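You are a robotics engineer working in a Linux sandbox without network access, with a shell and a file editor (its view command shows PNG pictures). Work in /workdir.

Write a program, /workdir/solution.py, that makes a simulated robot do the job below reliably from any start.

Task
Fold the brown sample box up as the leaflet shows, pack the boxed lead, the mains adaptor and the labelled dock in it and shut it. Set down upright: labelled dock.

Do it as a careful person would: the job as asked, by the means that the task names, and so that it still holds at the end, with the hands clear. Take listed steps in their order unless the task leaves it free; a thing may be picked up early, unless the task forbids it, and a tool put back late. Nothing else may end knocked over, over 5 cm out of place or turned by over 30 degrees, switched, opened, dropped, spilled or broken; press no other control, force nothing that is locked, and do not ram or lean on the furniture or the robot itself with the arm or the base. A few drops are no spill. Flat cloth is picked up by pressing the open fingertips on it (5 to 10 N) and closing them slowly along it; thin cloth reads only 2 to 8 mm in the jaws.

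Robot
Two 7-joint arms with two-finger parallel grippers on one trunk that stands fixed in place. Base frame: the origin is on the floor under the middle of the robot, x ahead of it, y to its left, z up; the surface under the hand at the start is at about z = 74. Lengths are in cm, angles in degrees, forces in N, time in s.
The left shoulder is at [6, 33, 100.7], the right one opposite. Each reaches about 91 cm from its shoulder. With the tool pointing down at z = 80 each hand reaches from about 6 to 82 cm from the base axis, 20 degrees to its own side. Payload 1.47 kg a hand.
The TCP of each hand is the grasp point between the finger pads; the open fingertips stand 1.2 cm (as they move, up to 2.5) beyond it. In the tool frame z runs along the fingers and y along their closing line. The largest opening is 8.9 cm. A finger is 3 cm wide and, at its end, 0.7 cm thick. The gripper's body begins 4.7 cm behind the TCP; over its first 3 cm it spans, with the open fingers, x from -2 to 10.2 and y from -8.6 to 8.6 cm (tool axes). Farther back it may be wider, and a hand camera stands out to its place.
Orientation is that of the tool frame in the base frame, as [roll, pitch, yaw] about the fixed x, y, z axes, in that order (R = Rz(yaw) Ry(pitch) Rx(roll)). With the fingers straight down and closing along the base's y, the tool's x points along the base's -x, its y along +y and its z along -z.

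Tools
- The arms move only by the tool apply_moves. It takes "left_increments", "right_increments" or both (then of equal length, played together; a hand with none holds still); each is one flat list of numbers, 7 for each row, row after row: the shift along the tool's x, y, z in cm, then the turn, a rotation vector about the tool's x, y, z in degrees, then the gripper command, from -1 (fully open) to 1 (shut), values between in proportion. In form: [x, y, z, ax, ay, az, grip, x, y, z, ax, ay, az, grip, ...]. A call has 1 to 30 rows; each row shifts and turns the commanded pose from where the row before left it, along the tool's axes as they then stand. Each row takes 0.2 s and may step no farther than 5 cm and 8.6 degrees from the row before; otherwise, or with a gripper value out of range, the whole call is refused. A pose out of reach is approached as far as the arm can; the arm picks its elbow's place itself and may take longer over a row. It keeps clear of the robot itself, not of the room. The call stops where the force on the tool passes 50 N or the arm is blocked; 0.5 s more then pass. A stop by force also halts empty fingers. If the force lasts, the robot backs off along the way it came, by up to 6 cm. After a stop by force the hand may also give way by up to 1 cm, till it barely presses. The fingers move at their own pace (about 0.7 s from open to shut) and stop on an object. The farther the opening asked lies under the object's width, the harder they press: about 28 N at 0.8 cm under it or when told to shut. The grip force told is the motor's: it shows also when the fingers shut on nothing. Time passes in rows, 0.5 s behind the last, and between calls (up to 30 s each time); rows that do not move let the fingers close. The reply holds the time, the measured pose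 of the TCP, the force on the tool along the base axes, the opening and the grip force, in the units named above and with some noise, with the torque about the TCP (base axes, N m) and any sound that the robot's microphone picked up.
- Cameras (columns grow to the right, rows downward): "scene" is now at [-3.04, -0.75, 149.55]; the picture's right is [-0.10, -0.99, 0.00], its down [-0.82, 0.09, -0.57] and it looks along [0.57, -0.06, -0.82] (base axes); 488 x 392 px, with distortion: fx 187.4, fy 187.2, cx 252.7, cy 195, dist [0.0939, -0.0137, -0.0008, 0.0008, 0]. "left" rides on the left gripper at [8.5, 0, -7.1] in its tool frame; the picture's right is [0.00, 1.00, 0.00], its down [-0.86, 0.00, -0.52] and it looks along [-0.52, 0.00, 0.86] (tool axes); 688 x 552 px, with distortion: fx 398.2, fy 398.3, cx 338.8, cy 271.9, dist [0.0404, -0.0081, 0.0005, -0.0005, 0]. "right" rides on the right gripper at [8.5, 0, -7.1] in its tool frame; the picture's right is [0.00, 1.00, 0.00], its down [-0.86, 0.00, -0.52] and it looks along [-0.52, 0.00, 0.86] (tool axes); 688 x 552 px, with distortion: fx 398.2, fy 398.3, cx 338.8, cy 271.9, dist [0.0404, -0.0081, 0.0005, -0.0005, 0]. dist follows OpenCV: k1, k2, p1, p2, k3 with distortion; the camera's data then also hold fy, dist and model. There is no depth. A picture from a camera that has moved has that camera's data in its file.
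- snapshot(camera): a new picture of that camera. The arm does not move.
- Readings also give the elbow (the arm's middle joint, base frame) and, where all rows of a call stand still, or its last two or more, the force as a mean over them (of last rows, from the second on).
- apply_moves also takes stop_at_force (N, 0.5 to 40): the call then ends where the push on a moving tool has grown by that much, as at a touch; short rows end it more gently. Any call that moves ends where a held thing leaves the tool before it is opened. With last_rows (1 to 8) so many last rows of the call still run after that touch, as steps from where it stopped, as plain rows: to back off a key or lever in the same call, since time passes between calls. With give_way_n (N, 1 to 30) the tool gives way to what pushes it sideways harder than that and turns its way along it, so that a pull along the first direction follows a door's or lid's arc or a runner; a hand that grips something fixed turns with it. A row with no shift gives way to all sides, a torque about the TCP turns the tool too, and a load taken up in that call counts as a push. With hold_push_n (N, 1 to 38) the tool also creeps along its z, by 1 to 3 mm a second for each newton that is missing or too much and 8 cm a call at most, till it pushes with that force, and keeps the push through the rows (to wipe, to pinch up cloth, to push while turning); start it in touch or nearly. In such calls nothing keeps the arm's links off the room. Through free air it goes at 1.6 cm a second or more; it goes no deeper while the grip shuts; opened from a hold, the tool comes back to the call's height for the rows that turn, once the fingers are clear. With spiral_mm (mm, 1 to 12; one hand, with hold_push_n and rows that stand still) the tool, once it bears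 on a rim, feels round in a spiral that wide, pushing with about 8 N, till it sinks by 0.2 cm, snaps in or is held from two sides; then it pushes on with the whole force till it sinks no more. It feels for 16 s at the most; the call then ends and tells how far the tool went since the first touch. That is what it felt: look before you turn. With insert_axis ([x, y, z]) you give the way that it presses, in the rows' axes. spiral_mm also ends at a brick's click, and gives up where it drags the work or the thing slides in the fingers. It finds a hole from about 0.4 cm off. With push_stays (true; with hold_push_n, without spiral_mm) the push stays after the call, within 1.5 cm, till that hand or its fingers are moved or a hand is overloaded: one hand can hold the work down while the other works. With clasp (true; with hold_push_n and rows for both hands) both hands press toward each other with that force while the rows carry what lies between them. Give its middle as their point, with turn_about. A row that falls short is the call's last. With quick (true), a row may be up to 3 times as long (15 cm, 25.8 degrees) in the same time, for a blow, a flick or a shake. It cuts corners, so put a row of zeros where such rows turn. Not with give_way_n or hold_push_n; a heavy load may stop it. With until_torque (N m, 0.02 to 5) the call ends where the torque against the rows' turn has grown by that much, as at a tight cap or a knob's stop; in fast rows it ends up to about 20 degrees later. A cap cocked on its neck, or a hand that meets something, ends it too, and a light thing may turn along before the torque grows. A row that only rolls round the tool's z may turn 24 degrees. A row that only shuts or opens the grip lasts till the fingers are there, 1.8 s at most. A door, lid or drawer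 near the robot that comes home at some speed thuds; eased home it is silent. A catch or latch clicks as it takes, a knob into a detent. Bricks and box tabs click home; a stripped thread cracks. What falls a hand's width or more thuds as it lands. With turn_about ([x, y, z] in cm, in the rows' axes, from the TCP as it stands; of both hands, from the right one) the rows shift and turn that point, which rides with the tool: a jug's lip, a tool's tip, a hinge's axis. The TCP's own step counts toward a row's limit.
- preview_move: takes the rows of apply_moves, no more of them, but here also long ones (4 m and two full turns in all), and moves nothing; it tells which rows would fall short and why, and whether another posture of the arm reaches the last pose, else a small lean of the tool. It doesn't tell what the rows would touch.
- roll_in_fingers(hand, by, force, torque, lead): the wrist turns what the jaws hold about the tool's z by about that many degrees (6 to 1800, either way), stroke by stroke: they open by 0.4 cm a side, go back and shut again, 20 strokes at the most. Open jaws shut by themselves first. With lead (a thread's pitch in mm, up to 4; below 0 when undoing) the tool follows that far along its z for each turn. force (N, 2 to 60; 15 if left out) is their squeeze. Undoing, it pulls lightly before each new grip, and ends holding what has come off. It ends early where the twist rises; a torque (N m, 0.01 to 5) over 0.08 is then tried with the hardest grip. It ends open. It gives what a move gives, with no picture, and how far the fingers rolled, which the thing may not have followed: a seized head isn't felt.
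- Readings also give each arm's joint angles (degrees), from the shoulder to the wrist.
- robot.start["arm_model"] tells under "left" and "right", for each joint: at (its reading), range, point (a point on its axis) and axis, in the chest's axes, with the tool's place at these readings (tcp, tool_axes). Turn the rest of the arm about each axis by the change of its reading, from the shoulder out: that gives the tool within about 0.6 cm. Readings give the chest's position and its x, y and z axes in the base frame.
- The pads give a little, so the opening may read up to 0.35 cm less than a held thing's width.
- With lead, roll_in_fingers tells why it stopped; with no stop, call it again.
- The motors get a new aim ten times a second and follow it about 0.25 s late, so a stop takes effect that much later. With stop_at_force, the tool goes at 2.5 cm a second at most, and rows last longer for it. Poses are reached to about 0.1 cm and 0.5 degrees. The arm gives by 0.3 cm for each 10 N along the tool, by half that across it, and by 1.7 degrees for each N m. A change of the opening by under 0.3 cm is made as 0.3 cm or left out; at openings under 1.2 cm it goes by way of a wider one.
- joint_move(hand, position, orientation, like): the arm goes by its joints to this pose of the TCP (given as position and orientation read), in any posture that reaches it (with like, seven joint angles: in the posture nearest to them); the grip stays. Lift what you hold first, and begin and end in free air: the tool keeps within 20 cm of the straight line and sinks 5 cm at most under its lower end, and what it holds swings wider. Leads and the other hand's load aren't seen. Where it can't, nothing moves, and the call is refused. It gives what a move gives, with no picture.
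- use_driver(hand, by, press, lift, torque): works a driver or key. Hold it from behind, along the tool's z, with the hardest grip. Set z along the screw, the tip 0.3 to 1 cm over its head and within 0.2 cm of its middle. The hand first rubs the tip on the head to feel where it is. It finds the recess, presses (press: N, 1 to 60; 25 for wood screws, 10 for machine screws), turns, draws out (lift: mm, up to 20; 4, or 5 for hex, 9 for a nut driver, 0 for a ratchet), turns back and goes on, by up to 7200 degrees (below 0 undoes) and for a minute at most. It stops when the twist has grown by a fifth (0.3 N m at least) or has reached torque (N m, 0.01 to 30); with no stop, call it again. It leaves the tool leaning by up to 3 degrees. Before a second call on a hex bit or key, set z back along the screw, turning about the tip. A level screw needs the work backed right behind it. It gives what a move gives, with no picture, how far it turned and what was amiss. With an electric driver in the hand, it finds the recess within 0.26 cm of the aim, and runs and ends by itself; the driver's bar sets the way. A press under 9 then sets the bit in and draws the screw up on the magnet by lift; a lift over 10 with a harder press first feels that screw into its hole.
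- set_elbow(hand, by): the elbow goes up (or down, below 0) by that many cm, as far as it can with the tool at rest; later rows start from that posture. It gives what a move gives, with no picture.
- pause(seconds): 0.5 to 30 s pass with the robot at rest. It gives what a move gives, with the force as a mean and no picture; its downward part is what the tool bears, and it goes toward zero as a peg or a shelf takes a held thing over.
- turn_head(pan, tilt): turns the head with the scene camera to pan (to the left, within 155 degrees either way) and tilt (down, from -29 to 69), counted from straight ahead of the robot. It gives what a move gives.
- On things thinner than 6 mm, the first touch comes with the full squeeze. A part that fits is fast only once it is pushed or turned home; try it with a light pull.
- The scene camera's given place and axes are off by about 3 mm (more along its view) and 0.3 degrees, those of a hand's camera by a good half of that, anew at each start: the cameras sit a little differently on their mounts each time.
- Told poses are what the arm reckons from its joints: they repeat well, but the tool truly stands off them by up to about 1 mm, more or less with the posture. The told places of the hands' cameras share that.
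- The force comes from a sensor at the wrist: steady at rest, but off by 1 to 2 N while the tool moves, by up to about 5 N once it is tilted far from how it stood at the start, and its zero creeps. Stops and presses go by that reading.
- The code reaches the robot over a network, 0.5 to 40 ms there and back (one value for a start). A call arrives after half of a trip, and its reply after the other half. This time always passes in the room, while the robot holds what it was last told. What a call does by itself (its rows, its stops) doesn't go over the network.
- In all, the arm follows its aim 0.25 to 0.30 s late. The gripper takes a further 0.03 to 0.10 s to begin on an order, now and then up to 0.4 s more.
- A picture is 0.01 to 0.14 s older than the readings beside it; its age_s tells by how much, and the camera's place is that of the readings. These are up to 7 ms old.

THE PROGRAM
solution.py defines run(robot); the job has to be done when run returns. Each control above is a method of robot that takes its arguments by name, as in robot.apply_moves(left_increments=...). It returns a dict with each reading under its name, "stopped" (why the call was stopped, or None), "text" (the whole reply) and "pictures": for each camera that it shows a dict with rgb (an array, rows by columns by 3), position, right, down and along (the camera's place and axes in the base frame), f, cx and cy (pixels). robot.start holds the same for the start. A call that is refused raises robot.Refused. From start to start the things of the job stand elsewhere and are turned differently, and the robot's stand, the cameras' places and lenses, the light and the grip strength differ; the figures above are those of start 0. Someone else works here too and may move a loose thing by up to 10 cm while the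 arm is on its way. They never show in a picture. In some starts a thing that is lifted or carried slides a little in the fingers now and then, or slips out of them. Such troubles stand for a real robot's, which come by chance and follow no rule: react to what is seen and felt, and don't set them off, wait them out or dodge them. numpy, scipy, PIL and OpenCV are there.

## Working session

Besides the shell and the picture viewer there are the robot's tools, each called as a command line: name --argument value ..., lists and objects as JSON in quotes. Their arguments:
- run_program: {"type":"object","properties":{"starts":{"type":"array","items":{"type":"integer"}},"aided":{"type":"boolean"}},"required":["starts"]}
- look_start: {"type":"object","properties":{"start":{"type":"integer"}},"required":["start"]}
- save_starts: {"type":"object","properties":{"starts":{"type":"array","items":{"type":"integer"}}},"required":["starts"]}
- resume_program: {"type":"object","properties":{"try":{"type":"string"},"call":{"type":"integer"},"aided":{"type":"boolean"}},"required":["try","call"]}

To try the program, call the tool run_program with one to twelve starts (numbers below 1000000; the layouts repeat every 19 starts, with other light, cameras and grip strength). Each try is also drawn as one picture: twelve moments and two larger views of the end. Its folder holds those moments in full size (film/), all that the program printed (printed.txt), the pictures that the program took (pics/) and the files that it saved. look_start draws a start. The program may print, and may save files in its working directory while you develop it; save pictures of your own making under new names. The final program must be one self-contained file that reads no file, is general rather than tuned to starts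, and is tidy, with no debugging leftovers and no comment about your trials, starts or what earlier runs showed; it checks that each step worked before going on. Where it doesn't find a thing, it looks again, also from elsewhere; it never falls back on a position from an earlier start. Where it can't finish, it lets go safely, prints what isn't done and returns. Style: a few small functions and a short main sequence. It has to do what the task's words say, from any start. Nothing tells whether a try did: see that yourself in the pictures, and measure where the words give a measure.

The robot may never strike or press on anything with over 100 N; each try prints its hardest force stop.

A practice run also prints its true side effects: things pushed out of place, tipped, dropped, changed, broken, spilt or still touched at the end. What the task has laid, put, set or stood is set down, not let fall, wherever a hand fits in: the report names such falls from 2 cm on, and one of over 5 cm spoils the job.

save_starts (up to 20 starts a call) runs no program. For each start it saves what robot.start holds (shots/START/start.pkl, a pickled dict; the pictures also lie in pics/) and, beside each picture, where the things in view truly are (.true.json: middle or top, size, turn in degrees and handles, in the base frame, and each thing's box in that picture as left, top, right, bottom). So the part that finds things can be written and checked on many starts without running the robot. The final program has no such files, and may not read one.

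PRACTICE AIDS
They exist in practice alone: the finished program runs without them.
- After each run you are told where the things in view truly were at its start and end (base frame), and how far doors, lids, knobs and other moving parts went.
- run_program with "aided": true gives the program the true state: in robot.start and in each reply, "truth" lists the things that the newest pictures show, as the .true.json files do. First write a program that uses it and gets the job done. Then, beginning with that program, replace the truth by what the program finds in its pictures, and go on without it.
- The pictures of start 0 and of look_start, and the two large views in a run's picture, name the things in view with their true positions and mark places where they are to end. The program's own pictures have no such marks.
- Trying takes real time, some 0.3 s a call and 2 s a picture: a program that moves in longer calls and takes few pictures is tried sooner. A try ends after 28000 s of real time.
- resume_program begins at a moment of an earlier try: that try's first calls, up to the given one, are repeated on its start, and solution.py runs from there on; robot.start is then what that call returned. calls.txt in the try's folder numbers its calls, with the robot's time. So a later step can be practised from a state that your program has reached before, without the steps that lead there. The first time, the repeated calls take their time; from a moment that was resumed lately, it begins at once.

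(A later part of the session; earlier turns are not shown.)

```bash
cd /workdir && cat src/f_pack.py; cat extra.py; cat mk.py; cat dev.py
```

```text
# ---------------------------------------------------------------- packing

def hover(job, pose):
    """Bring the right hand to a pose with its elbow kept in, away from whatever stands beside the table."""
    tuck, camera = np.clip(1.5 * (pose[0][0] - 46), -25, 25), np.degrees(np.arctan2(pose[1][1, 0], pose[1][0, 0]))
    job.swing("right", within_reach("right", pose), (tuck, 0, -tuck, 120, 0, 55, -camera))


def sight(job, item):
    """Look for an item with the right hand's camera; if it shows, note where and how it lies."""
    view = job.view("right")
    found, match = fit_item(view, job.state, {**item, "fallen": False})
    if item["colour"] == "black" and not (match and shows_label(view, found)):
        found, match = fit_item(view, job.state, {**item, "fallen": True})
    item.update({key: found[key] for key in ("x", "y", "yaw", "fallen") if match > 0.55})
    return match > 0.55


def width(item):
    return item["length" if item["fallen"] else "width"]


def grasp_pose(item, height):
    """Over the item; one that has fallen is taken by its ends, higher up and with the camera on the side of its top."""
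    camera = np.r_[cs(item["yaw"] if item["fallen"] else (item["yaw"] + 65) % 180 - 65), 0]
    place = np.array([item["x"], item["y"], TABLE + height + reach(width(item))]) + 0.8 * item["fallen"] * (camera + Z)
    return place, down(camera), width(item) + 2.1


def locate(job, item):
    """Search the tray, the box and the table between them, and end over the item with the jaws square to it."""
    box = job.point((0, 0, 0))[:2]
    for x, y in (job.tray, box - (0, 4), (job.tray + box) / 2, job.tray + (10, 6), job.tray + (-6, 6)):
        job.park("right")
        job.grip("right", OPEN)
        hover(job, (np.array([x, y, TABLE + 28]), rot(Y, -20) @ down(X), OPEN))
        if sight(job, item):
            for _ in range(3):
                place = np.array([item["x"], item["y"]])
                hover(job, grasp_pose(item, 17))
                if not sight(job, item):
                    break
                if np.linalg.norm(place - (item["x"], item["y"])) < 1.5:
                    return
    raise Trouble("it is not to be seen")


def pick(job, item):
    job.move("right", grasp_pose(item, 8))
    if job.move("right", grasp_pose(item, 0.65), step=0.5, stop_at_force=5) and job.aim["right"][0][2] > grasp_pose(item, 1.2)[0][2]:
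        raise Trouble("the fingers came down on something")
    job.grip("right", width(item) - item["squeeze"])
    if not job.holds("right"):
        job.grip("right", 1.5)
    if not job.holds("right"):
        raise Trouble("the fingers missed it")


def set_down(job, goal):
    """Lower what the right hand holds till it stands, and let go."""
    if not job.move("right", moved(goal, 1.2 * Z), step=0.5, stop_at_force=4, carrying=True):
        job.move("right", moved(goal, -0.6 * Z), step=0.12, stop_at_force=3, carrying=True)
    job.grip("right", job.reading["right_opening"] + 1.4)


def carry(job, goal):
    """Take what the right hand holds over the card to its place; after trouble, take it back."""
    start = job.aim["right"]
    corners = np.vstack([solid.reshape(-1, 3) for solid in box_solids(job.state)])
    lift = (corners[corners[:, 1] < job.state["y"] + 12, 2].max() - TABLE + 1.5) * Z
    try:
        job.move("right", moved(start, lift), moved(goal, lift), step=2, turn=6, settle=1, carrying=True)
        job.confirm()
    except Trouble:
        if job.holds("right"):
            job.move("right", moved(start, lift), step=2, turn=6, carrying=True)
            set_down(job, start)
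        raise
    set_down(job, goal)


def tip_up(job):
    """Turn what the right hand holds till its top is nearly up, and let it settle on its foot."""
    lying = job.aim["right"]
    tipped = moved(lying, Z, rot(lying[1][:, 1], 70), lying[0])
    job.move("right", moved(lying, 4 * Z), moved(tipped, 3 * Z), step=1.5, turn=5, carrying=True)
    set_down(job, tipped)
    job.move("right", backed(job.aim["right"], 8), step=1.5)


def stand_up(job, item):
    """Lay the fallen dock in the tray with its top to the right, make room for the arm and tip the dock up."""
    pick(job, item)
    job.rise("right", TABLE + 22)
    item.update(x=job.tray[0], y=job.tray[1], yaw=-90)
    hover(job, grasp_pose(item, 20))
    set_down(job, opened(grasp_pose(item, 0.6), job.aim["right"][2]))
    job.carry_to("aside")
    locate(job, item)
    if item["fallen"] and abs(item["yaw"] + 90) < 25:
        pick(job, item)
        tip_up(job)


def pack_item(job, item):
    def action(_):
        job.carry_to("pack", flat=True)
        locate(job, item)
        if item["fallen"]:
            stand_up(job, item)
            return False
        pick(job, item)
        u, beyond = item["place"]
        goal = job.pose((u, job.far * beyond, 0.6), down(job.end("left") * X), job.aim["right"][2])
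        carry(job, goal)
        job.rise("right", goal[0][2] + 17)
        return sight(job, item) and not item["fallen"] and np.linalg.norm(goal[0][:2] - (item["x"], item["y"])) < 3
    job.insist(action, 9)


def pack(job):
    job.shapes = []
    job.survey()
    for item in ITEMS.values():
        pack_item(job, {**item, "x": job.tray[0], "y": job.tray[1], "yaw": 0.0, "fallen": False})


# ---------------------------------------------------------------- shutting

def raise_lid(job):
    """Swing a sunken lid up by its flap, so that it comes to rest high enough for a finger to get under it."""
    hand = job.hand(-1)
    job.park(job.hand(1))
    job.look(hand, -22)
    rest, flap = job.state["back"], job.state["flap"]
    flat = job.finger(*((-31.26, HALF) + 2.7 * cs(180 - flap)), flap - 90)
    job.straddle(hand, opened(job.tipped(flat, -rest), 3.5))
    job.grip(hand, 0)
    job.move(hand, *[job.tipped(flat, -angle) for angle in np.linspace(rest, 68, 15)], step=1.5)
    job.call("pause", seconds=6)
    job.move(hand, *[job.tipped(flat, -angle) for angle in np.linspace(68, 26, 10)], step=1.5)
    job.grip(hand, 5)
    job.move(hand, backed(job.aim[hand], 6))


def close_lid(job):
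    """The back hand turns the lid over; the front hand keeps the box from sliding and tucks the flap in."""
    front, back = job.hand(1), job.hand(-1)

    def ahead(u, z):
        return job.pose((u, 0, z), rot(Y, 30) @ down(X), 7, (-1.6, 0, 0))

    def behind(wall, lid, along, lean=55):
        point = (-8.65, HALF) + 6.3 * cs(180 - wall) + along * cs(180 - wall - lid) + HALF * cs(270 - wall - lid)
        return job.finger(*point, -lean, forward=0.6)

    def on_lid(lid):
        """While no hand holds the box back, the finger keeps its place on the lid, or it would drag the box along."""
        return behind(91, lid, np.interp(lid, (30, 55, 80, 89), (6, 11, 11, 13.3)), np.interp(lid, (72, 89), (55, 41)))

    def on_flap(lid, flap, along):
        return ahead(*((-8.65, 6.45) + 16.31 * cs(90 - lid) + along * cs(90 - lid - flap) + HALF * cs(180 - lid - flap)))

    job.travel(front, ahead(13, 5.3))
    job.move(front, ahead(8.9, 5.3), step=1)
    job.travel(back, job.finger(-35, 9, -47, forward=0.6))
    job.move(back, job.finger(-34, 2.7, -47, forward=0.6), job.finger(-29, 2.7, -47, forward=0.6), step=1.5)
    job.move(back, *[behind(wall, 0, 14, 47) for wall in np.linspace(15, 55, 6)],
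             *[behind(wall, 0, along) for wall, along in np.linspace((55, 14), (90, 6), 7)], step=1.2, settle=1)
    job.move(back, *map(on_lid, range(5, 56, 5)), step=0.4, settle=1)
    job.move(front, ahead(12.5, 5.5), ahead(12.5, 15.5), on_flap(60, 35, 4.3), step=2, settle=1)
    tuck = ((60, 58, 4.3), (61, 70, 4.1), (62, 82, 3.9), (63, 94, 3.7), (65, 105, 3.5), (70, 105, 3.3), (75, 105, 2.8))
    frames = [{front: on_flap(*stage), back: on_lid(stage[0] - 3)} for stage in tuck]
    job.play([*frames, {**frames[-1], back: on_lid(78)}], step=0.25, settle=2)
    job.move(front, ahead(12, 9), ahead(12, 5.3), ahead(9, 5.3), step=1.5)
    if job.move(back, *map(on_lid, (83, 87, 89)), step=0.3, stop_at_force=14):
        raise Trouble("the lid catches on something")
    job.move(back, job.aim[back], settle=15, hold_push_n=12, insert_axis=(-job.aim[back][1][2]).tolist())
    job.rise(back)


def shut(job):
    def action(_):
        if job.state["back"] < 18:
            raise_lid(job)
        job.park(job.hand(-1))
        job.look(job.hand(1), 5)
        if job.state["back"] < 12:
            return False
        try:
            close_lid(job)
        finally:
            job.move(job.hand(1), moved(job.aim[job.hand(1)], 6 * job.axis(X)))    # out from under the flap
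        job.park(job.hand(-1))
        job.look(job.hand(1), 5)
        return job.state["lid"] > 84
    job.postures = [{"base": 0, "back": back, "lid": lid, "flap": 87 if lid > 80 else 60} for back, lid in
                    ((90, 91), (90, 75), (88, 58), (75, 45), (60, 30), (45, 20), (33, 0), (25, 0), (18, 0), (12, 0), (5, 0))]
    job.insist(action, 4)
    seat_wall_top(job)
    job.survey()
    if job.state["lid"] < 80:
        raise Trouble("the lid has sprung open")


STEPS = {"finding the blank": find_box, "folding the sides": fold_sides, "folding the ears": fold_ears,
         "folding the front wall": fold_front, "folding the back wall": fold_back,
         "bending the flap and the wings": bend_lid, "packing": pack, "shutting the lid": shut}


def run(robot):
    job, left_to_do = Job(robot), list(STEPS)
    try:
        for name, step in STEPS.items():
            step(job)
            left_to_do.remove(name)
        print("The box is folded, packed and shut.")
    except Trouble as trouble:
        print(f"Not done: {', '.join(left_to_do)} ({trouble}).")
        with contextlib.suppress(Trouble):
            job.park("left", "right")

def dock_truth(job):
    job.view("scene"); t = job.robot.T["labelled dock"]; log("   DOCK", t); return t
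def shots(job, t):
    x, y = t["centre"][:2]
    job.park("right"); job.grip("right", OPEN)
    for dx, dy in ((0, 0), (-8, 8)):
        hover(job, (np.array([x + dx, y + dy, TABLE + 28]), rot(Y, -20) @ down(X), OPEN)); job.view("right"); log("   SHOT", job.robot.T.get("labelled dock"))
    for a in (0, 45, 90, 135, -45, -90, -135):
        hover(job, (np.array([x, y, TABLE + 19]), down(np.r_[cs(a), 0]), OPEN)); job.view("right"); log("   SHOT", job.robot.T.get("labelled dock"))
def topple(job):
    item = {**ITEMS["labelled dock"], "x": job.tray[0], "y": job.tray[1], "yaw": 0.0, "fallen": False}
    def action(_):
        item["fallen"] = False
        job.carry_to("aside")
        locate(job, item)
        if np.linalg.norm(job.tray - (item["x"], item["y"])) > 3 or abs(wrap(2 * item["yaw"])) > 20:
            pick(job, item)
            start = job.aim["right"]
            goal = (np.array([*job.tray, start[0][2]]), down(X), start[2])
            job.move("right", moved(start, 3 * Z), moved(goal, 3 * Z)); set_down(job, goal)
            locate(job, item)
        item.update(fallen=True, yaw=-90)
        hover(job, grasp_pose(item, 17))
        pick(job, item)
        tip_up(job)
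        return True
    job.insist(action)
    job.view("scene")
    job.park("right")
    t = dock_truth(job)
    checkpoint(job, "toppled")

MAXFAIL = 40
DROPS, _carry = [], carry
def carry(job, goal):
    if not DROPS:
        return _carry(job, goal)
    dx, dy, turn = DROPS.pop(0)
    start = job.aim["right"]
    corners = np.vstack([solid.reshape(-1, 3) for solid in box_solids(job.state)])
    lift = (corners[corners[:, 1] < job.state["y"] + 12, 2].max() - TABLE + 1.5) * Z
    job.move("right", moved(start, lift), moved(goal, lift + (dx, dy, 0), rot(Z, turn), goal[0]), step=2, turn=6, settle=1, carrying=True)
    job.grip("right", 7)
    job.call("pause", seconds=1.5)
    job.view("scene")
    raise Trouble(f"TEST DROP {dx} {dy}")
def trial(name, *drops):
    def step(job):
        DROPS[:] = drops
        try: pack_item(job, {**ITEMS[name], "x": job.tray[0], "y": job.tray[1], "yaw": 0.0, "fallen": False})
        except Trouble as t: print("FAILED", name, drops, t)
        log("   END OF TRIAL", name, drops, job.robot.T[name])
    return step
"""mk.py final | mk.py PLAN_EXPR [run_dir call]  -> solution.py"""
import sys,glob
src=''.join(open(f).read() for f in sorted(glob.glob('src/*.py')))
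if sys.argv[1]!='final':
    call,data=0,None
    if len(sys.argv)>2:
        call=int(sys.argv[3]); data=open(glob.glob(f'runs/{sys.argv[2]}*/cp_{call:03d}.pkl')[0],'rb').read()
    plan=sys.argv[1]
    if ':' in plan and 'lambda' not in plan: plan=f'list(STEPS.values())[{plan}]'
    extra=open('extra.py').read() if glob.glob('extra.py') else ''
    src+=open('dev.py').read()+extra+f'\nRESUME_CALL, RESUME = {call}, {data!r}\nPLAN = lambda: {plan}\n'
compile(src,'solution.py','exec'); open('solution.py','w').write(src)


# ================================================================ development wrapper (not in the final file)
import os, pickle, sys, time, traceback
np.set_printoptions(precision=1, suppress=True, linewidth=200)
LOG = open("log.txt", "w", buffering=1)
TRUE = {"side": "%s side", "wing": "%s lid wing", "front": "front wall", "top": "wall top", "inner": "inner wall",
        "back": "back wall", "lid": "lid", "flap": "lid flap"}
def true_name(k):
    lr = lambda s: "right" if s > 0 else "left"
    if isinstance(k, str): return TRUE.get(k)
    if k[0] == "ear": return f"{lr(k[2])} {'front' if k[1] > 0 else 'back'} ear"
    return TRUE[k[0]] % lr(k[1])
def short(k): return k[:2] if isinstance(k, str) else k[0][0] + "".join("+" if x > 0 else "-" for x in k[1:])
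def log(*a): print(*a, file=LOG)
def where():
    f, n = sys._getframe(), []
    while f: n.append(f.f_code.co_name); f = f.f_back
    skip = ("play", "move", "insist", "action", "run", "<module>", "<lambda>", "call", "where", "control", "dev_insist", "_run", "dev_fits", "<listcomp>", "dev_main")
    n = n[:n.index("run")] if "run" in n else n
    return "<".join([x for x in n if x not in skip][:3])
class Proxy:
    def __init__(s, robot, n):
        s.robot, s.start, s.Refused, s.n, s.T, s.t = robot, robot.start, robot.Refused, n, {}, 0
        s.note(robot.start)
    def note(s, r):
        t = r.get("truth", []); t = t if isinstance(t, list) else t["things"]
        for x in t: s.T[x["name"].replace("brown sample box ", "")] = x
        s.t = r.get("t", s.t)
    def changes(s):
        out, seen = [], s.__dict__.setdefault("seen", {})
        for k in PANELS:
            t = s.T.get(true_name(k), {}).get("now")
            if t is not None and abs(t - seen.get(k, 0)) >= 1: seen[k] = t; out.append(f"{short(k)}={t:.0f}")
        for k, t in s.T.items():
            if "now" not in t and "centre" in t:
                p = np.array([*t["centre"], t.get("yaw", 0), t.get("tilt", 0)])
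                if k not in seen: seen[k] = p
                if max(abs(p - seen[k]) / (0.4, 0.4, 0.4, 3, 3)) > 1: seen[k] = p; out.append(f"{k.split()[-1]}{p}")
        return "{" + " ".join(out) + "}" if out else ""
    def __getattr__(s, name):
        def control(**k):
            try: r = getattr(s.robot, name)(**k)
            except s.Refused as e:
                log("REFUSED", name, where(), e); raise
            s.n += 1; s.note(r)
            w = where(); hands = [h for h in PARK if h + "_increments" in k or k.get("hand") == h]
            txt = " ".join(f"{h[0]}{np.array(r[h + '_position'])} F{np.array(r.get(h + '_mean force', r[h + '_force']))} w{r[h + '_opening']:.1f}/{r[h + '_finger_force']:.0f}"
                           + (f" q{np.round(r[h + '_joint angles']).astype(int)} e{np.array(r[h + '_elbow'])}" if name != "apply_moves" or w.startswith("travel") else "") for h in hands)
            odd = [l for l in r.get("text", "").split("\n") if l and not l.startswith(("t:", "left_", "right_", "chest", "head", "stopped", "STOPPED", "stops so far", "truth", "taken")) and "joints allow" not in l]
            log(f"{s.n} {s.t:.0f}s {name[:5]} {k.get('camera', '')} {where()} {txt}", s.changes(), "STOP " + r["stopped"] if r.get("stopped") else "", "!! " + " | ".join(odd)[:300] if odd else "")
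            return r
        return control
def compare(job, state):
    T = job.robot.T; b = T.get("brown sample box")
    out = f"({state['x']:.1f},{state['y']:.1f},{state['yaw']:.1f})"
    if b: out += f" err({state['x'] - b['centre'][0]:.1f},{state['y'] - b['centre'][1]:.1f},{wrap(state['yaw'] - b['yaw'] + 90):.1f}) tilt {state['base']:.0f}/{b['tilt']}"
    for k in PANELS:
        if k == "base": continue
        t = T.get(true_name(k), {}).get("now")
        if abs(state[k]) > 0.5 or t and abs(t) > 1.5: out += f" {short(k)}={state[k]:.0f}" + (f"/{t:.0f}" if t is not None else "")
    return out
_fit_box, _refine, _insist, _fit_item, _run = fit_box, refine, Job.insist, fit_item, run
JOB, FITTED = [], []
def refine(*a):
    FITTED.append(_refine(*a)); return FITTED[-1]
def fit_box(views, state, doubts, free=()):
    before, t0 = dict(state), time.time()
    good = _fit_box(views, state, doubts, free)
    job = JOB[0]
    pickle.dump(dict(before=before, after=state, doubts=doubts, free=free, views=[v.n for v in views], truth=job.robot.T), open(f"fit_{job.robot.n:03d}.pkl", "wb"))
    log("   FIT" if good else "   BADFIT", f"{FITTED[-1]:.0f}cm {time.time() - t0:.1f}s", compare(job, state))
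    if free: log("   mounts", np.round(100 * np.array([state[k] for k in dict(free)])).astype(int))
    return good
def fit_item(view, box, state):
    pickle.dump(dict(box=box, item=state, view=view.n, truth=JOB[0].robot.T), open(f"item_{JOB[0].robot.n:03d}.pkl", "wb"))
    state, score = _fit_item(view, box, state)
    name = [k for k in ITEMS if ITEMS[k]["colour"] == state["colour"]][0]; t = JOB[0].robot.T.get(name)
    log("   ITEM", name, f"score {score:.2f} ({state['x']:.1f},{state['y']:.1f},{state['yaw']:.0f})", t and (t["centre"], t["yaw"], t["tilt"]))
    return state, score
_view = Job.view
def dev_view(job, camera):
    v = _view(job, camera); v.n = (job.robot.n, camera); return v
Job.view = dev_view
def checkpoint(job, tag):
    data = {k: v for k, v in vars(job).items() if k not in ("robot", "reading")}
    pickle.dump(data, open(f"cp_{job.robot.n:03d}.pkl", "wb")); log(f"== CP {job.robot.n} {tag}")
def dev_insist(job, action, *a):
    checkpoint(job, where()); return _insist(job, action, *a)
Job.insist = dev_insist
_print = print
def print(*a, **k):
    _print(*a, **k)
    if "file" not in k: _print("## ", *a, file=LOG)
    if a and a[0] == "Not yet:":
        FAILS.append(1)
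        if len(FAILS) >= MAXFAIL: raise RuntimeError("too many")
FAILS, MAXFAIL = [], 7
def run(robot):
    log(os.getcwd(), sys.argv, [k for k in robot.start if "left" not in k and "right" not in k])
    job = Job(Proxy(robot, RESUME_CALL)); JOB.append(job)
    if RESUME: vars(job).update(pickle.loads(RESUME))
    try:
        for step in PLAN():
            checkpoint(job, "STEP " + step.__name__); step(job)
        print("DONE")
    except Trouble as trouble:
        print("TROUBLE", trouble); log(traceback.format_exc()[-900:])
    except Exception:
        print(traceback.format_exc()[-300:]); log(traceback.format_exc()[-1500:])
    checkpoint(job, "END")
    for c in ("scene",): job.view(c)
    print(f"t={job.robot.t:.0f} calls={job.robot.n}", compare(job, job.state))
```

```bash
cd /workdir && cat lg.sh; ls runs | tail -5; tail -n 90 runs/073*/log.txt | cut -c1-260
```

```text
#!/bin/bash
# lg.sh run from to
awk -v a=$2 -v b=$3 '{n=$1+0; if ($1 ~ /^[0-9]+$/) cur=n; if (cur>=a && cur<=b) print}' runs/$1*/log.txt | sed -e 's/  */ /g; s/\[ /[/g; s/ \]/]/g; s/apply //' | cut -c1-${4:-230}
069_start98
070_start98
071_start98
072_start98
073_start98
484 1080s apply  raise_lid<shut r[42.9  6.5 99.3] F[ 0.4 -2.4 -1.4] w0.3/24 {ba=57 li=7 fl=56 e-+=87 e--=87 box[ 43.2  22.3  74.4 180.    2. ] lead[ 47.   22.4  75.5 -90.    2. ] adaptor[ 39.1  25.9  75.7 -91.    2. ] dock[ 38.8  19.8  78.  179.   23. ]}  
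485 1086s pause  raise_lid<shut    
486 1091s apply  raise_lid<shut r[42.8 -9.1 89. ] F[0.  0.7 0.3] w0.3/24 {ba=24 li=2 fl=54 e-+=84 e--=84 box[ 43.2  20.9  74.2 179.    0. ] lead[ 47.1  21.   75.3 -91.    0. ] adaptor[ 39.2  24.5  75.6 -91.    0. ] dock[ 38.8  18.4  77.7 179.   24. ]}  
487 1093s apply  grip<raise_lid<shut r[42.8 -9.1 89. ] F[-0.2 -0.1  0.7] w5.0/0 {ba=7 li=-1}  
488 1094s apply  raise_lid<shut r[ 42.8 -10.   95. ] F[0.  0.2 0.6] w5.0/0   
489 1095s apply  rise<park<shut r[ 42.8 -10.1  98. ] F[-0.3  0.   0.4] w5.0/0   
490 1099s joint  swing<park<shut r[ 54.  -31.1 102. ] F[-0.1 -0.4  0. ] w5.0/0 q[  9   0  -7 108   0  72   2] e[ 11.4 -32.8 130. ]   
491 1102s apply  travel<above<look l[ 43.1  25.8 100.4] F[-0.3  0.6  1.4] w0.0/22 q[-30 -24  35 130  14  71  88] e[  0.6  26.4 129.2]   
492 1102s snaps left view<dev_view<above    
493 1102s snaps scene view<dev_view<look    
   FIT 186cm 0.1s (43.2,20.9,89.4) err(-0.0,0.0,0.4) tilt 0/0 fr=89/90 to=89/89 in=90/91 ba=6/7 fl=55/54 s+=91/89 w+=89/90 e++=86/90 e-+=85/84 s-=89/89 w-=91/92 e+-=86/90 e--=87/84
##  Not yet: it does not stay as it should
494 1106s joint  swing<park<raise_lid l[ 40.   57.9 102. ] F[-0.2  0.4  1.4] w0.0/22 q[-35 -11  -1 120   0  71 -36] e[  5.6  32.8 130.5]   
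495 1109s apply  travel<above<look r[ 42.9  -1.  100.4] F[-0.1 -0.5  0.1] w0.0/22 q[ 26   2  16 108  -1  70 132] e[ 11.1 -29.  129.8]   
496 1109s snaps right view<dev_view<above    
497 1109s snaps scene view<dev_view<look    
   FIT 190cm 0.2s (43.1,20.9,89.3) err(-0.1,-0.0,0.3) tilt 0/0 fr=89/90 to=90/89 in=90/91 ba=6/7 fl=53/54 s+=90/89 w+=91/90 e++=86/90 e-+=85/84 s-=90/89 w-=92/92 e+-=86/90 e--=87/84
498 1114s apply  travel<straddle<raise_lid r[ 42.7 -16.3  86.7] F[-0.1  0.3  1.5] w3.5/0 q[ 27  -6 -15 146  45  42 -21] e[  8.4 -33.3 130.4]   
499 1117s apply  straddle<raise_lid<shut r[ 42.8 -12.8  81.1] F[-0.2  0.5  1.2] w3.5/0   
500 1118s apply  grip<raise_lid<shut r[ 42.8 -12.9  81.1] F[-0.   0.3  1.4] w0.3/24   
501 1125s apply  raise_lid<shut r[43.   6.3 99.5] F[ 0.1 -2.2 -1.4] w0.3/24 {ba=57 li=7 e-+=87 e--=87 box[ 43.4  22.1  74.4 179.    2. ] lead[ 47.2  22.   75.5 -91.    2. ] adaptor[ 39.3  25.7  75.7 -91.    2. ] dock[ 38.9  19.6  78.  179.   22. ]}  
502 1131s pause  raise_lid<shut  {ba=54 fl=56 box[ 43.4  22.8  74.6 179.    3. ] lead[ 47.2  22.7  75.7 -91.    3. ] adaptor[ 39.4  26.4  75.9 -92.    3. ] dock[ 39.   20.4  78.3 178.   21. ]}  
503 1136s apply  raise_lid<shut r[42.8 -9.1 89.1] F[-0.6 -0.2  0.6] w0.3/24 {ba=24 li=2 fl=52 e-+=84 e--=84 box[ 43.2  21.   74.2 180.    0. ] lead[ 47.   20.8  75.3 -90.    0. ] adaptor[ 39.1  24.6  75.6 -91.    0. ] dock[ 38.8  18.9  76.7 179.    0. ]}  
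504 1138s apply  grip<raise_lid<shut r[42.9 -9.1 89.1] F[-0.2 -0.1  0.8] w5.0/0 {ba=7 li=-1}  
505 1139s apply  raise_lid<shut r[ 42.8 -10.2  95. ] F[ 0.  -0.1  0.9] w5.0/0   
506 1140s apply  rise<park<shut r[ 42.8 -10.3  98.1] F[0.  0.1 0.5] w5.0/0   
507 1142s joint  swing<park<shut r[ 54.  -30.9 102. ] F[-0.1 -0.6  0.1] w5.0/0 q[ 18   0 -16 108   0  72   2] e[ 11.4 -32.7 130. ]   
508 1146s apply  travel<above<look l[ 43.2  25.9 100.4] F[-0.3  0.4  1.2] w0.0/22 q[-33 -25  38 129  16  71  86] e[  0.7  25.7 129.1]   
509 1146s snaps left view<dev_view<above    
510 1146s snaps scene view<dev_view<look    
   FIT 176cm 0.1s (43.1,21.1,89.5) err(-0.1,0.1,-0.5) tilt 0/0 fr=89/90 to=90/89 in=90/91 ba=6/7 fl=50/52 s+=91/89 w+=90/90 e++=86/90 e-+=85/84 s-=89/89 w-=92/92 e+-=86/90 e--=87/84
##  Not yet: it does not stay as it should
511 1150s joint  swing<park<raise_lid l[ 40.   58.1 102. ] F[-0.3  0.2  1.5] w0.0/22 q[-36 -11  -1 119   0  71 -36] e[  5.8  32.9 130.5]   
512 1154s apply  travel<above<look r[ 42.9  -0.9 100.5] F[-0.4 -0.5  0.3] w0.0/22 q[ 34   2   8 108   0  70 132] e[ 11.  -28.8 129.7]   
513 1154s snaps right view<dev_view<above    
514 1154s snaps scene view<dev_view<look    
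   FIT 186cm 0.1s (43.1,20.9,89.5) err(-0.1,-0.1,-0.5) tilt 0/0 fr=89/90 to=90/89 in=90/91 ba=6/7 fl=51/52 s+=90/89 w+=91/90 e++=86/90 e-+=85/84 s-=90/89 w-=92/92 e+-=86/90 e--=87/84
515 1159s apply  travel<straddle<raise_lid r[ 42.8 -16.5  86.5] F[-0.3  0.6  1.6] w3.5/0 q[ 47  -7 -35 146  45  41 -23] e[  8.8 -34.4 130.3]   
516 1162s apply  straddle<raise_lid<shut r[ 42.9 -12.9  81. ] F[0.1 0.4 1.3] w3.5/0   
517 1164s apply  grip<raise_lid<shut r[ 42.9 -13.   81. ] F[-0.1  0.3  1.5] w0.3/24   
518 1170s apply  raise_lid<shut r[43.1  6.3 99.8] F[-0.1 -2.3 -1.2] w0.3/24 {ba=57 li=7 e-+=87 e--=87 box[ 43.3  22.2  74.5 179.    2. ] lead[ 47.1  22.   75.6 -90.    2. ] adaptor[ 39.3  25.7  75.8 -91.    2. ] dock[ 38.9  20.2  77.1 179.    2. ]}  
519 1176s pause  raise_lid<shut    
520 1181s apply  raise_lid<shut r[42.9 -9.3 89.2] F[-0.3  0.3  0.6] w0.3/23 {ba=25 li=2 fl=51 e-+=84 e--=84 box[ 43.1  20.9  74.2 180.    0. ] lead[ 46.9  20.7  75.3 -90.    0. ] adaptor[ 39.   24.3  75.6 -91.    0. ] dock[ 38.7  18.7  76.7 179.    0. ]}  
521 1183s apply  grip<raise_lid<shut r[43.  -9.3 89.2] F[-0.2 -0.1  0.8] w5.0/0 {ba=7 li=-1}  
522 1184s apply  raise_lid<shut r[ 42.9 -10.6  95.1] F[0.  0.4 0.9] w5.0/0   
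523 1185s apply  rise<park<shut r[ 42.9 -10.6  98.1] F[-0.2 -0.6  0.5] w5.0/0   
524 1187s joint  swing<park<shut r[ 54. -31. 102.] F[-0.1 -0.3  0.3] w5.0/0 q[ 13   1 -11 108   0  72   2] e[ 11.6 -32.7 129.9]   
525 1190s apply  travel<above<look l[ 43.2  25.9 100.5] F[-0.3  0.6  1.4] w0.0/22 q[-33 -25  38 129  16  71  86] e[  0.7  25.7 129.1]   
526 1190s snaps left view<dev_view<above    
527 1190s snaps scene view<dev_view<look    
   FIT 201cm 0.1s (43.1,20.9,89.8) err(-0.0,0.0,-0.2) tilt 0/0 fr=89/90 to=90/89 in=90/91 ba=6/7 fl=49/51 s+=91/89 w+=90/90 e++=86/90 e-+=85/84 s-=89/89 w-=92/92 e+-=86/90 e--=87/84
##  Not yet: it does not stay as it should
528 1194s joint  swing<park<raise_lid l[ 40.  58. 102.] F[-0.6  0.5  1.4] w0.0/22 q[-35 -10  -1 119   0  71 -36] e[  5.8  33.  130.5]   
529 1197s apply  travel<above<look r[ 43.   -1.  100.4] F[-0.5 -0.8  0.5] w0.0/22 q[ 29   3  12 108   0  70 132] e[ 11.1 -28.9 129.7]   
530 1197s snaps right view<dev_view<above    
531 1197s snaps scene view<dev_view<look    
   FIT 177cm 0.1s (43.0,20.8,89.7) err(-0.1,-0.1,-0.3) tilt 0/0 fr=89/90 to=90/89 in=90/91 ba=7/7 fl=49/51 s+=90/89 w+=91/90 e++=86/90 e-+=85/84 s-=89/89 w-=92/92 e+-=86/90 e--=87/84
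532 1202s apply  travel<straddle<raise_lid r[ 42.8 -17.   86.3] F[-0.1  0.6  1.5] w3.5/0 q[ 42  -6 -32 146  49  44 -27] e[  9.  -34.  130.3]   
533 1205s apply  straddle<raise_lid<shut r[ 42.9 -13.2  81. ] F[-0.2  0.4  1.2] w3.5/0   
534 1207s apply  grip<raise_lid<shut r[ 42.9 -13.2  81. ] F[-0.1  0.1  1.4] w0.3/24 {fl=50}  
535 1213s apply  raise_lid<shut r[43.   6.1 99.7] F[-0.7 -1.9 -1.6] w0.3/24 {ba=58 li=7 e-+=87 e--=87 box[ 43.2  22.1  74.4 179.    1. ] lead[ 47.1  21.9  75.5 -90.    1. ] adaptor[ 39.2  25.6  75.7 -91.    1. ] dock[ 38.8  20.   77.  179.    1. ]}  
536 1220s pause  raise_lid<shut  {fl=51}  
537 1224s apply  raise_lid<shut r[42.9 -9.5 89. ] F[-0.4  0.7  0.3] w0.3/23 {ba=24 li=2 fl=49 e-+=84 e--=84 box[ 43.   21.   74.2 180.    0. ] lead[ 46.9  20.7  75.3 -90.    0. ] adaptor[ 39.   24.3  75.6 -91.    0. ] dock[ 38.7  18.7  76.7 179.    0. ]}  
538 1226s apply  grip<raise_lid<shut r[42.9 -9.5 89. ] F[-0.3  0.   0.7] w5.0/0 {ba=18 li=1}  
539 1227s apply  raise_lid<shut r[ 42.9 -11.1  94.8] F[-0.3 -0.3  0.7] w5.0/0 {ba=8 li=-1}  
540 1228s apply  rise<park<shut r[ 42.9 -11.   98. ] F[-0.1 -0.3  0.8] w5.0/0   
541 1231s joint  swing<park<shut r[ 54.  -30.9 102. ] F[-0.3 -0.5  0.1] w5.0/0 q[ 12   0  -9 108   0  72   2] e[ 11.5 -32.7 130. ]   
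542 1234s apply  travel<above<look l[ 43.   25.9 100.4] F[-0.4  0.7  1.6] w0.0/22 q[-33 -25  38 129  16  72  87] e[  0.7  25.6 129. ]   
543 1234s snaps left view<dev_view<above    
544 1234s snaps scene view<dev_view<look    
   FIT 183cm 0.2s (43.0,21.0,89.8) err(-0.1,0.1,-0.2) tilt 0/0 fr=89/90 to=90/89 in=90/91 ba=7/8 fl=47/50 s+=91/89 w+=90/90 e++=86/90 e-+=85/84 s-=89/89 w-=92/92 e+-=86/90 e--=87/84
##  Not yet: it does not stay as it should
##  TROUBLE it does not stay as it should
Traceback (most recent call last):
  File "solution.py", line 1299, in run
    checkpoint(job, "STEP " + step.__name__); step(job)
                                              ~~~~^^^^^
  File "solution.py", line 1172, in shut
    job.insist(action, 4)
    ~~~~~~~~~~^^^^^^^^^^^
  File "solution.py", line 1283, in dev_insist
    checkpoint(job, where()); return _insist(job, action, *a)
                                     ~~~~~~~^^^^^^^^^^^^^^^^^
  File "solution.py", line 623, in insist
    raise trouble
<run_path>.Trouble: it does not stay as it should

== CP 544 END
545 1234s snaps scene view<dev_view    
##  t=1234 calls=545 (43.0,21.0,89.8) err(-0.1,0.1,-0.2) tilt 0/0 fr=89/90 to=90/89 in=90/91 ba=7/8 fl=47/50 s+=91/89 w+=90/90 e++=86/90 e-+=85/84 s-=89/89 w-=92/92 e+-=86/90 e--=87/84
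```

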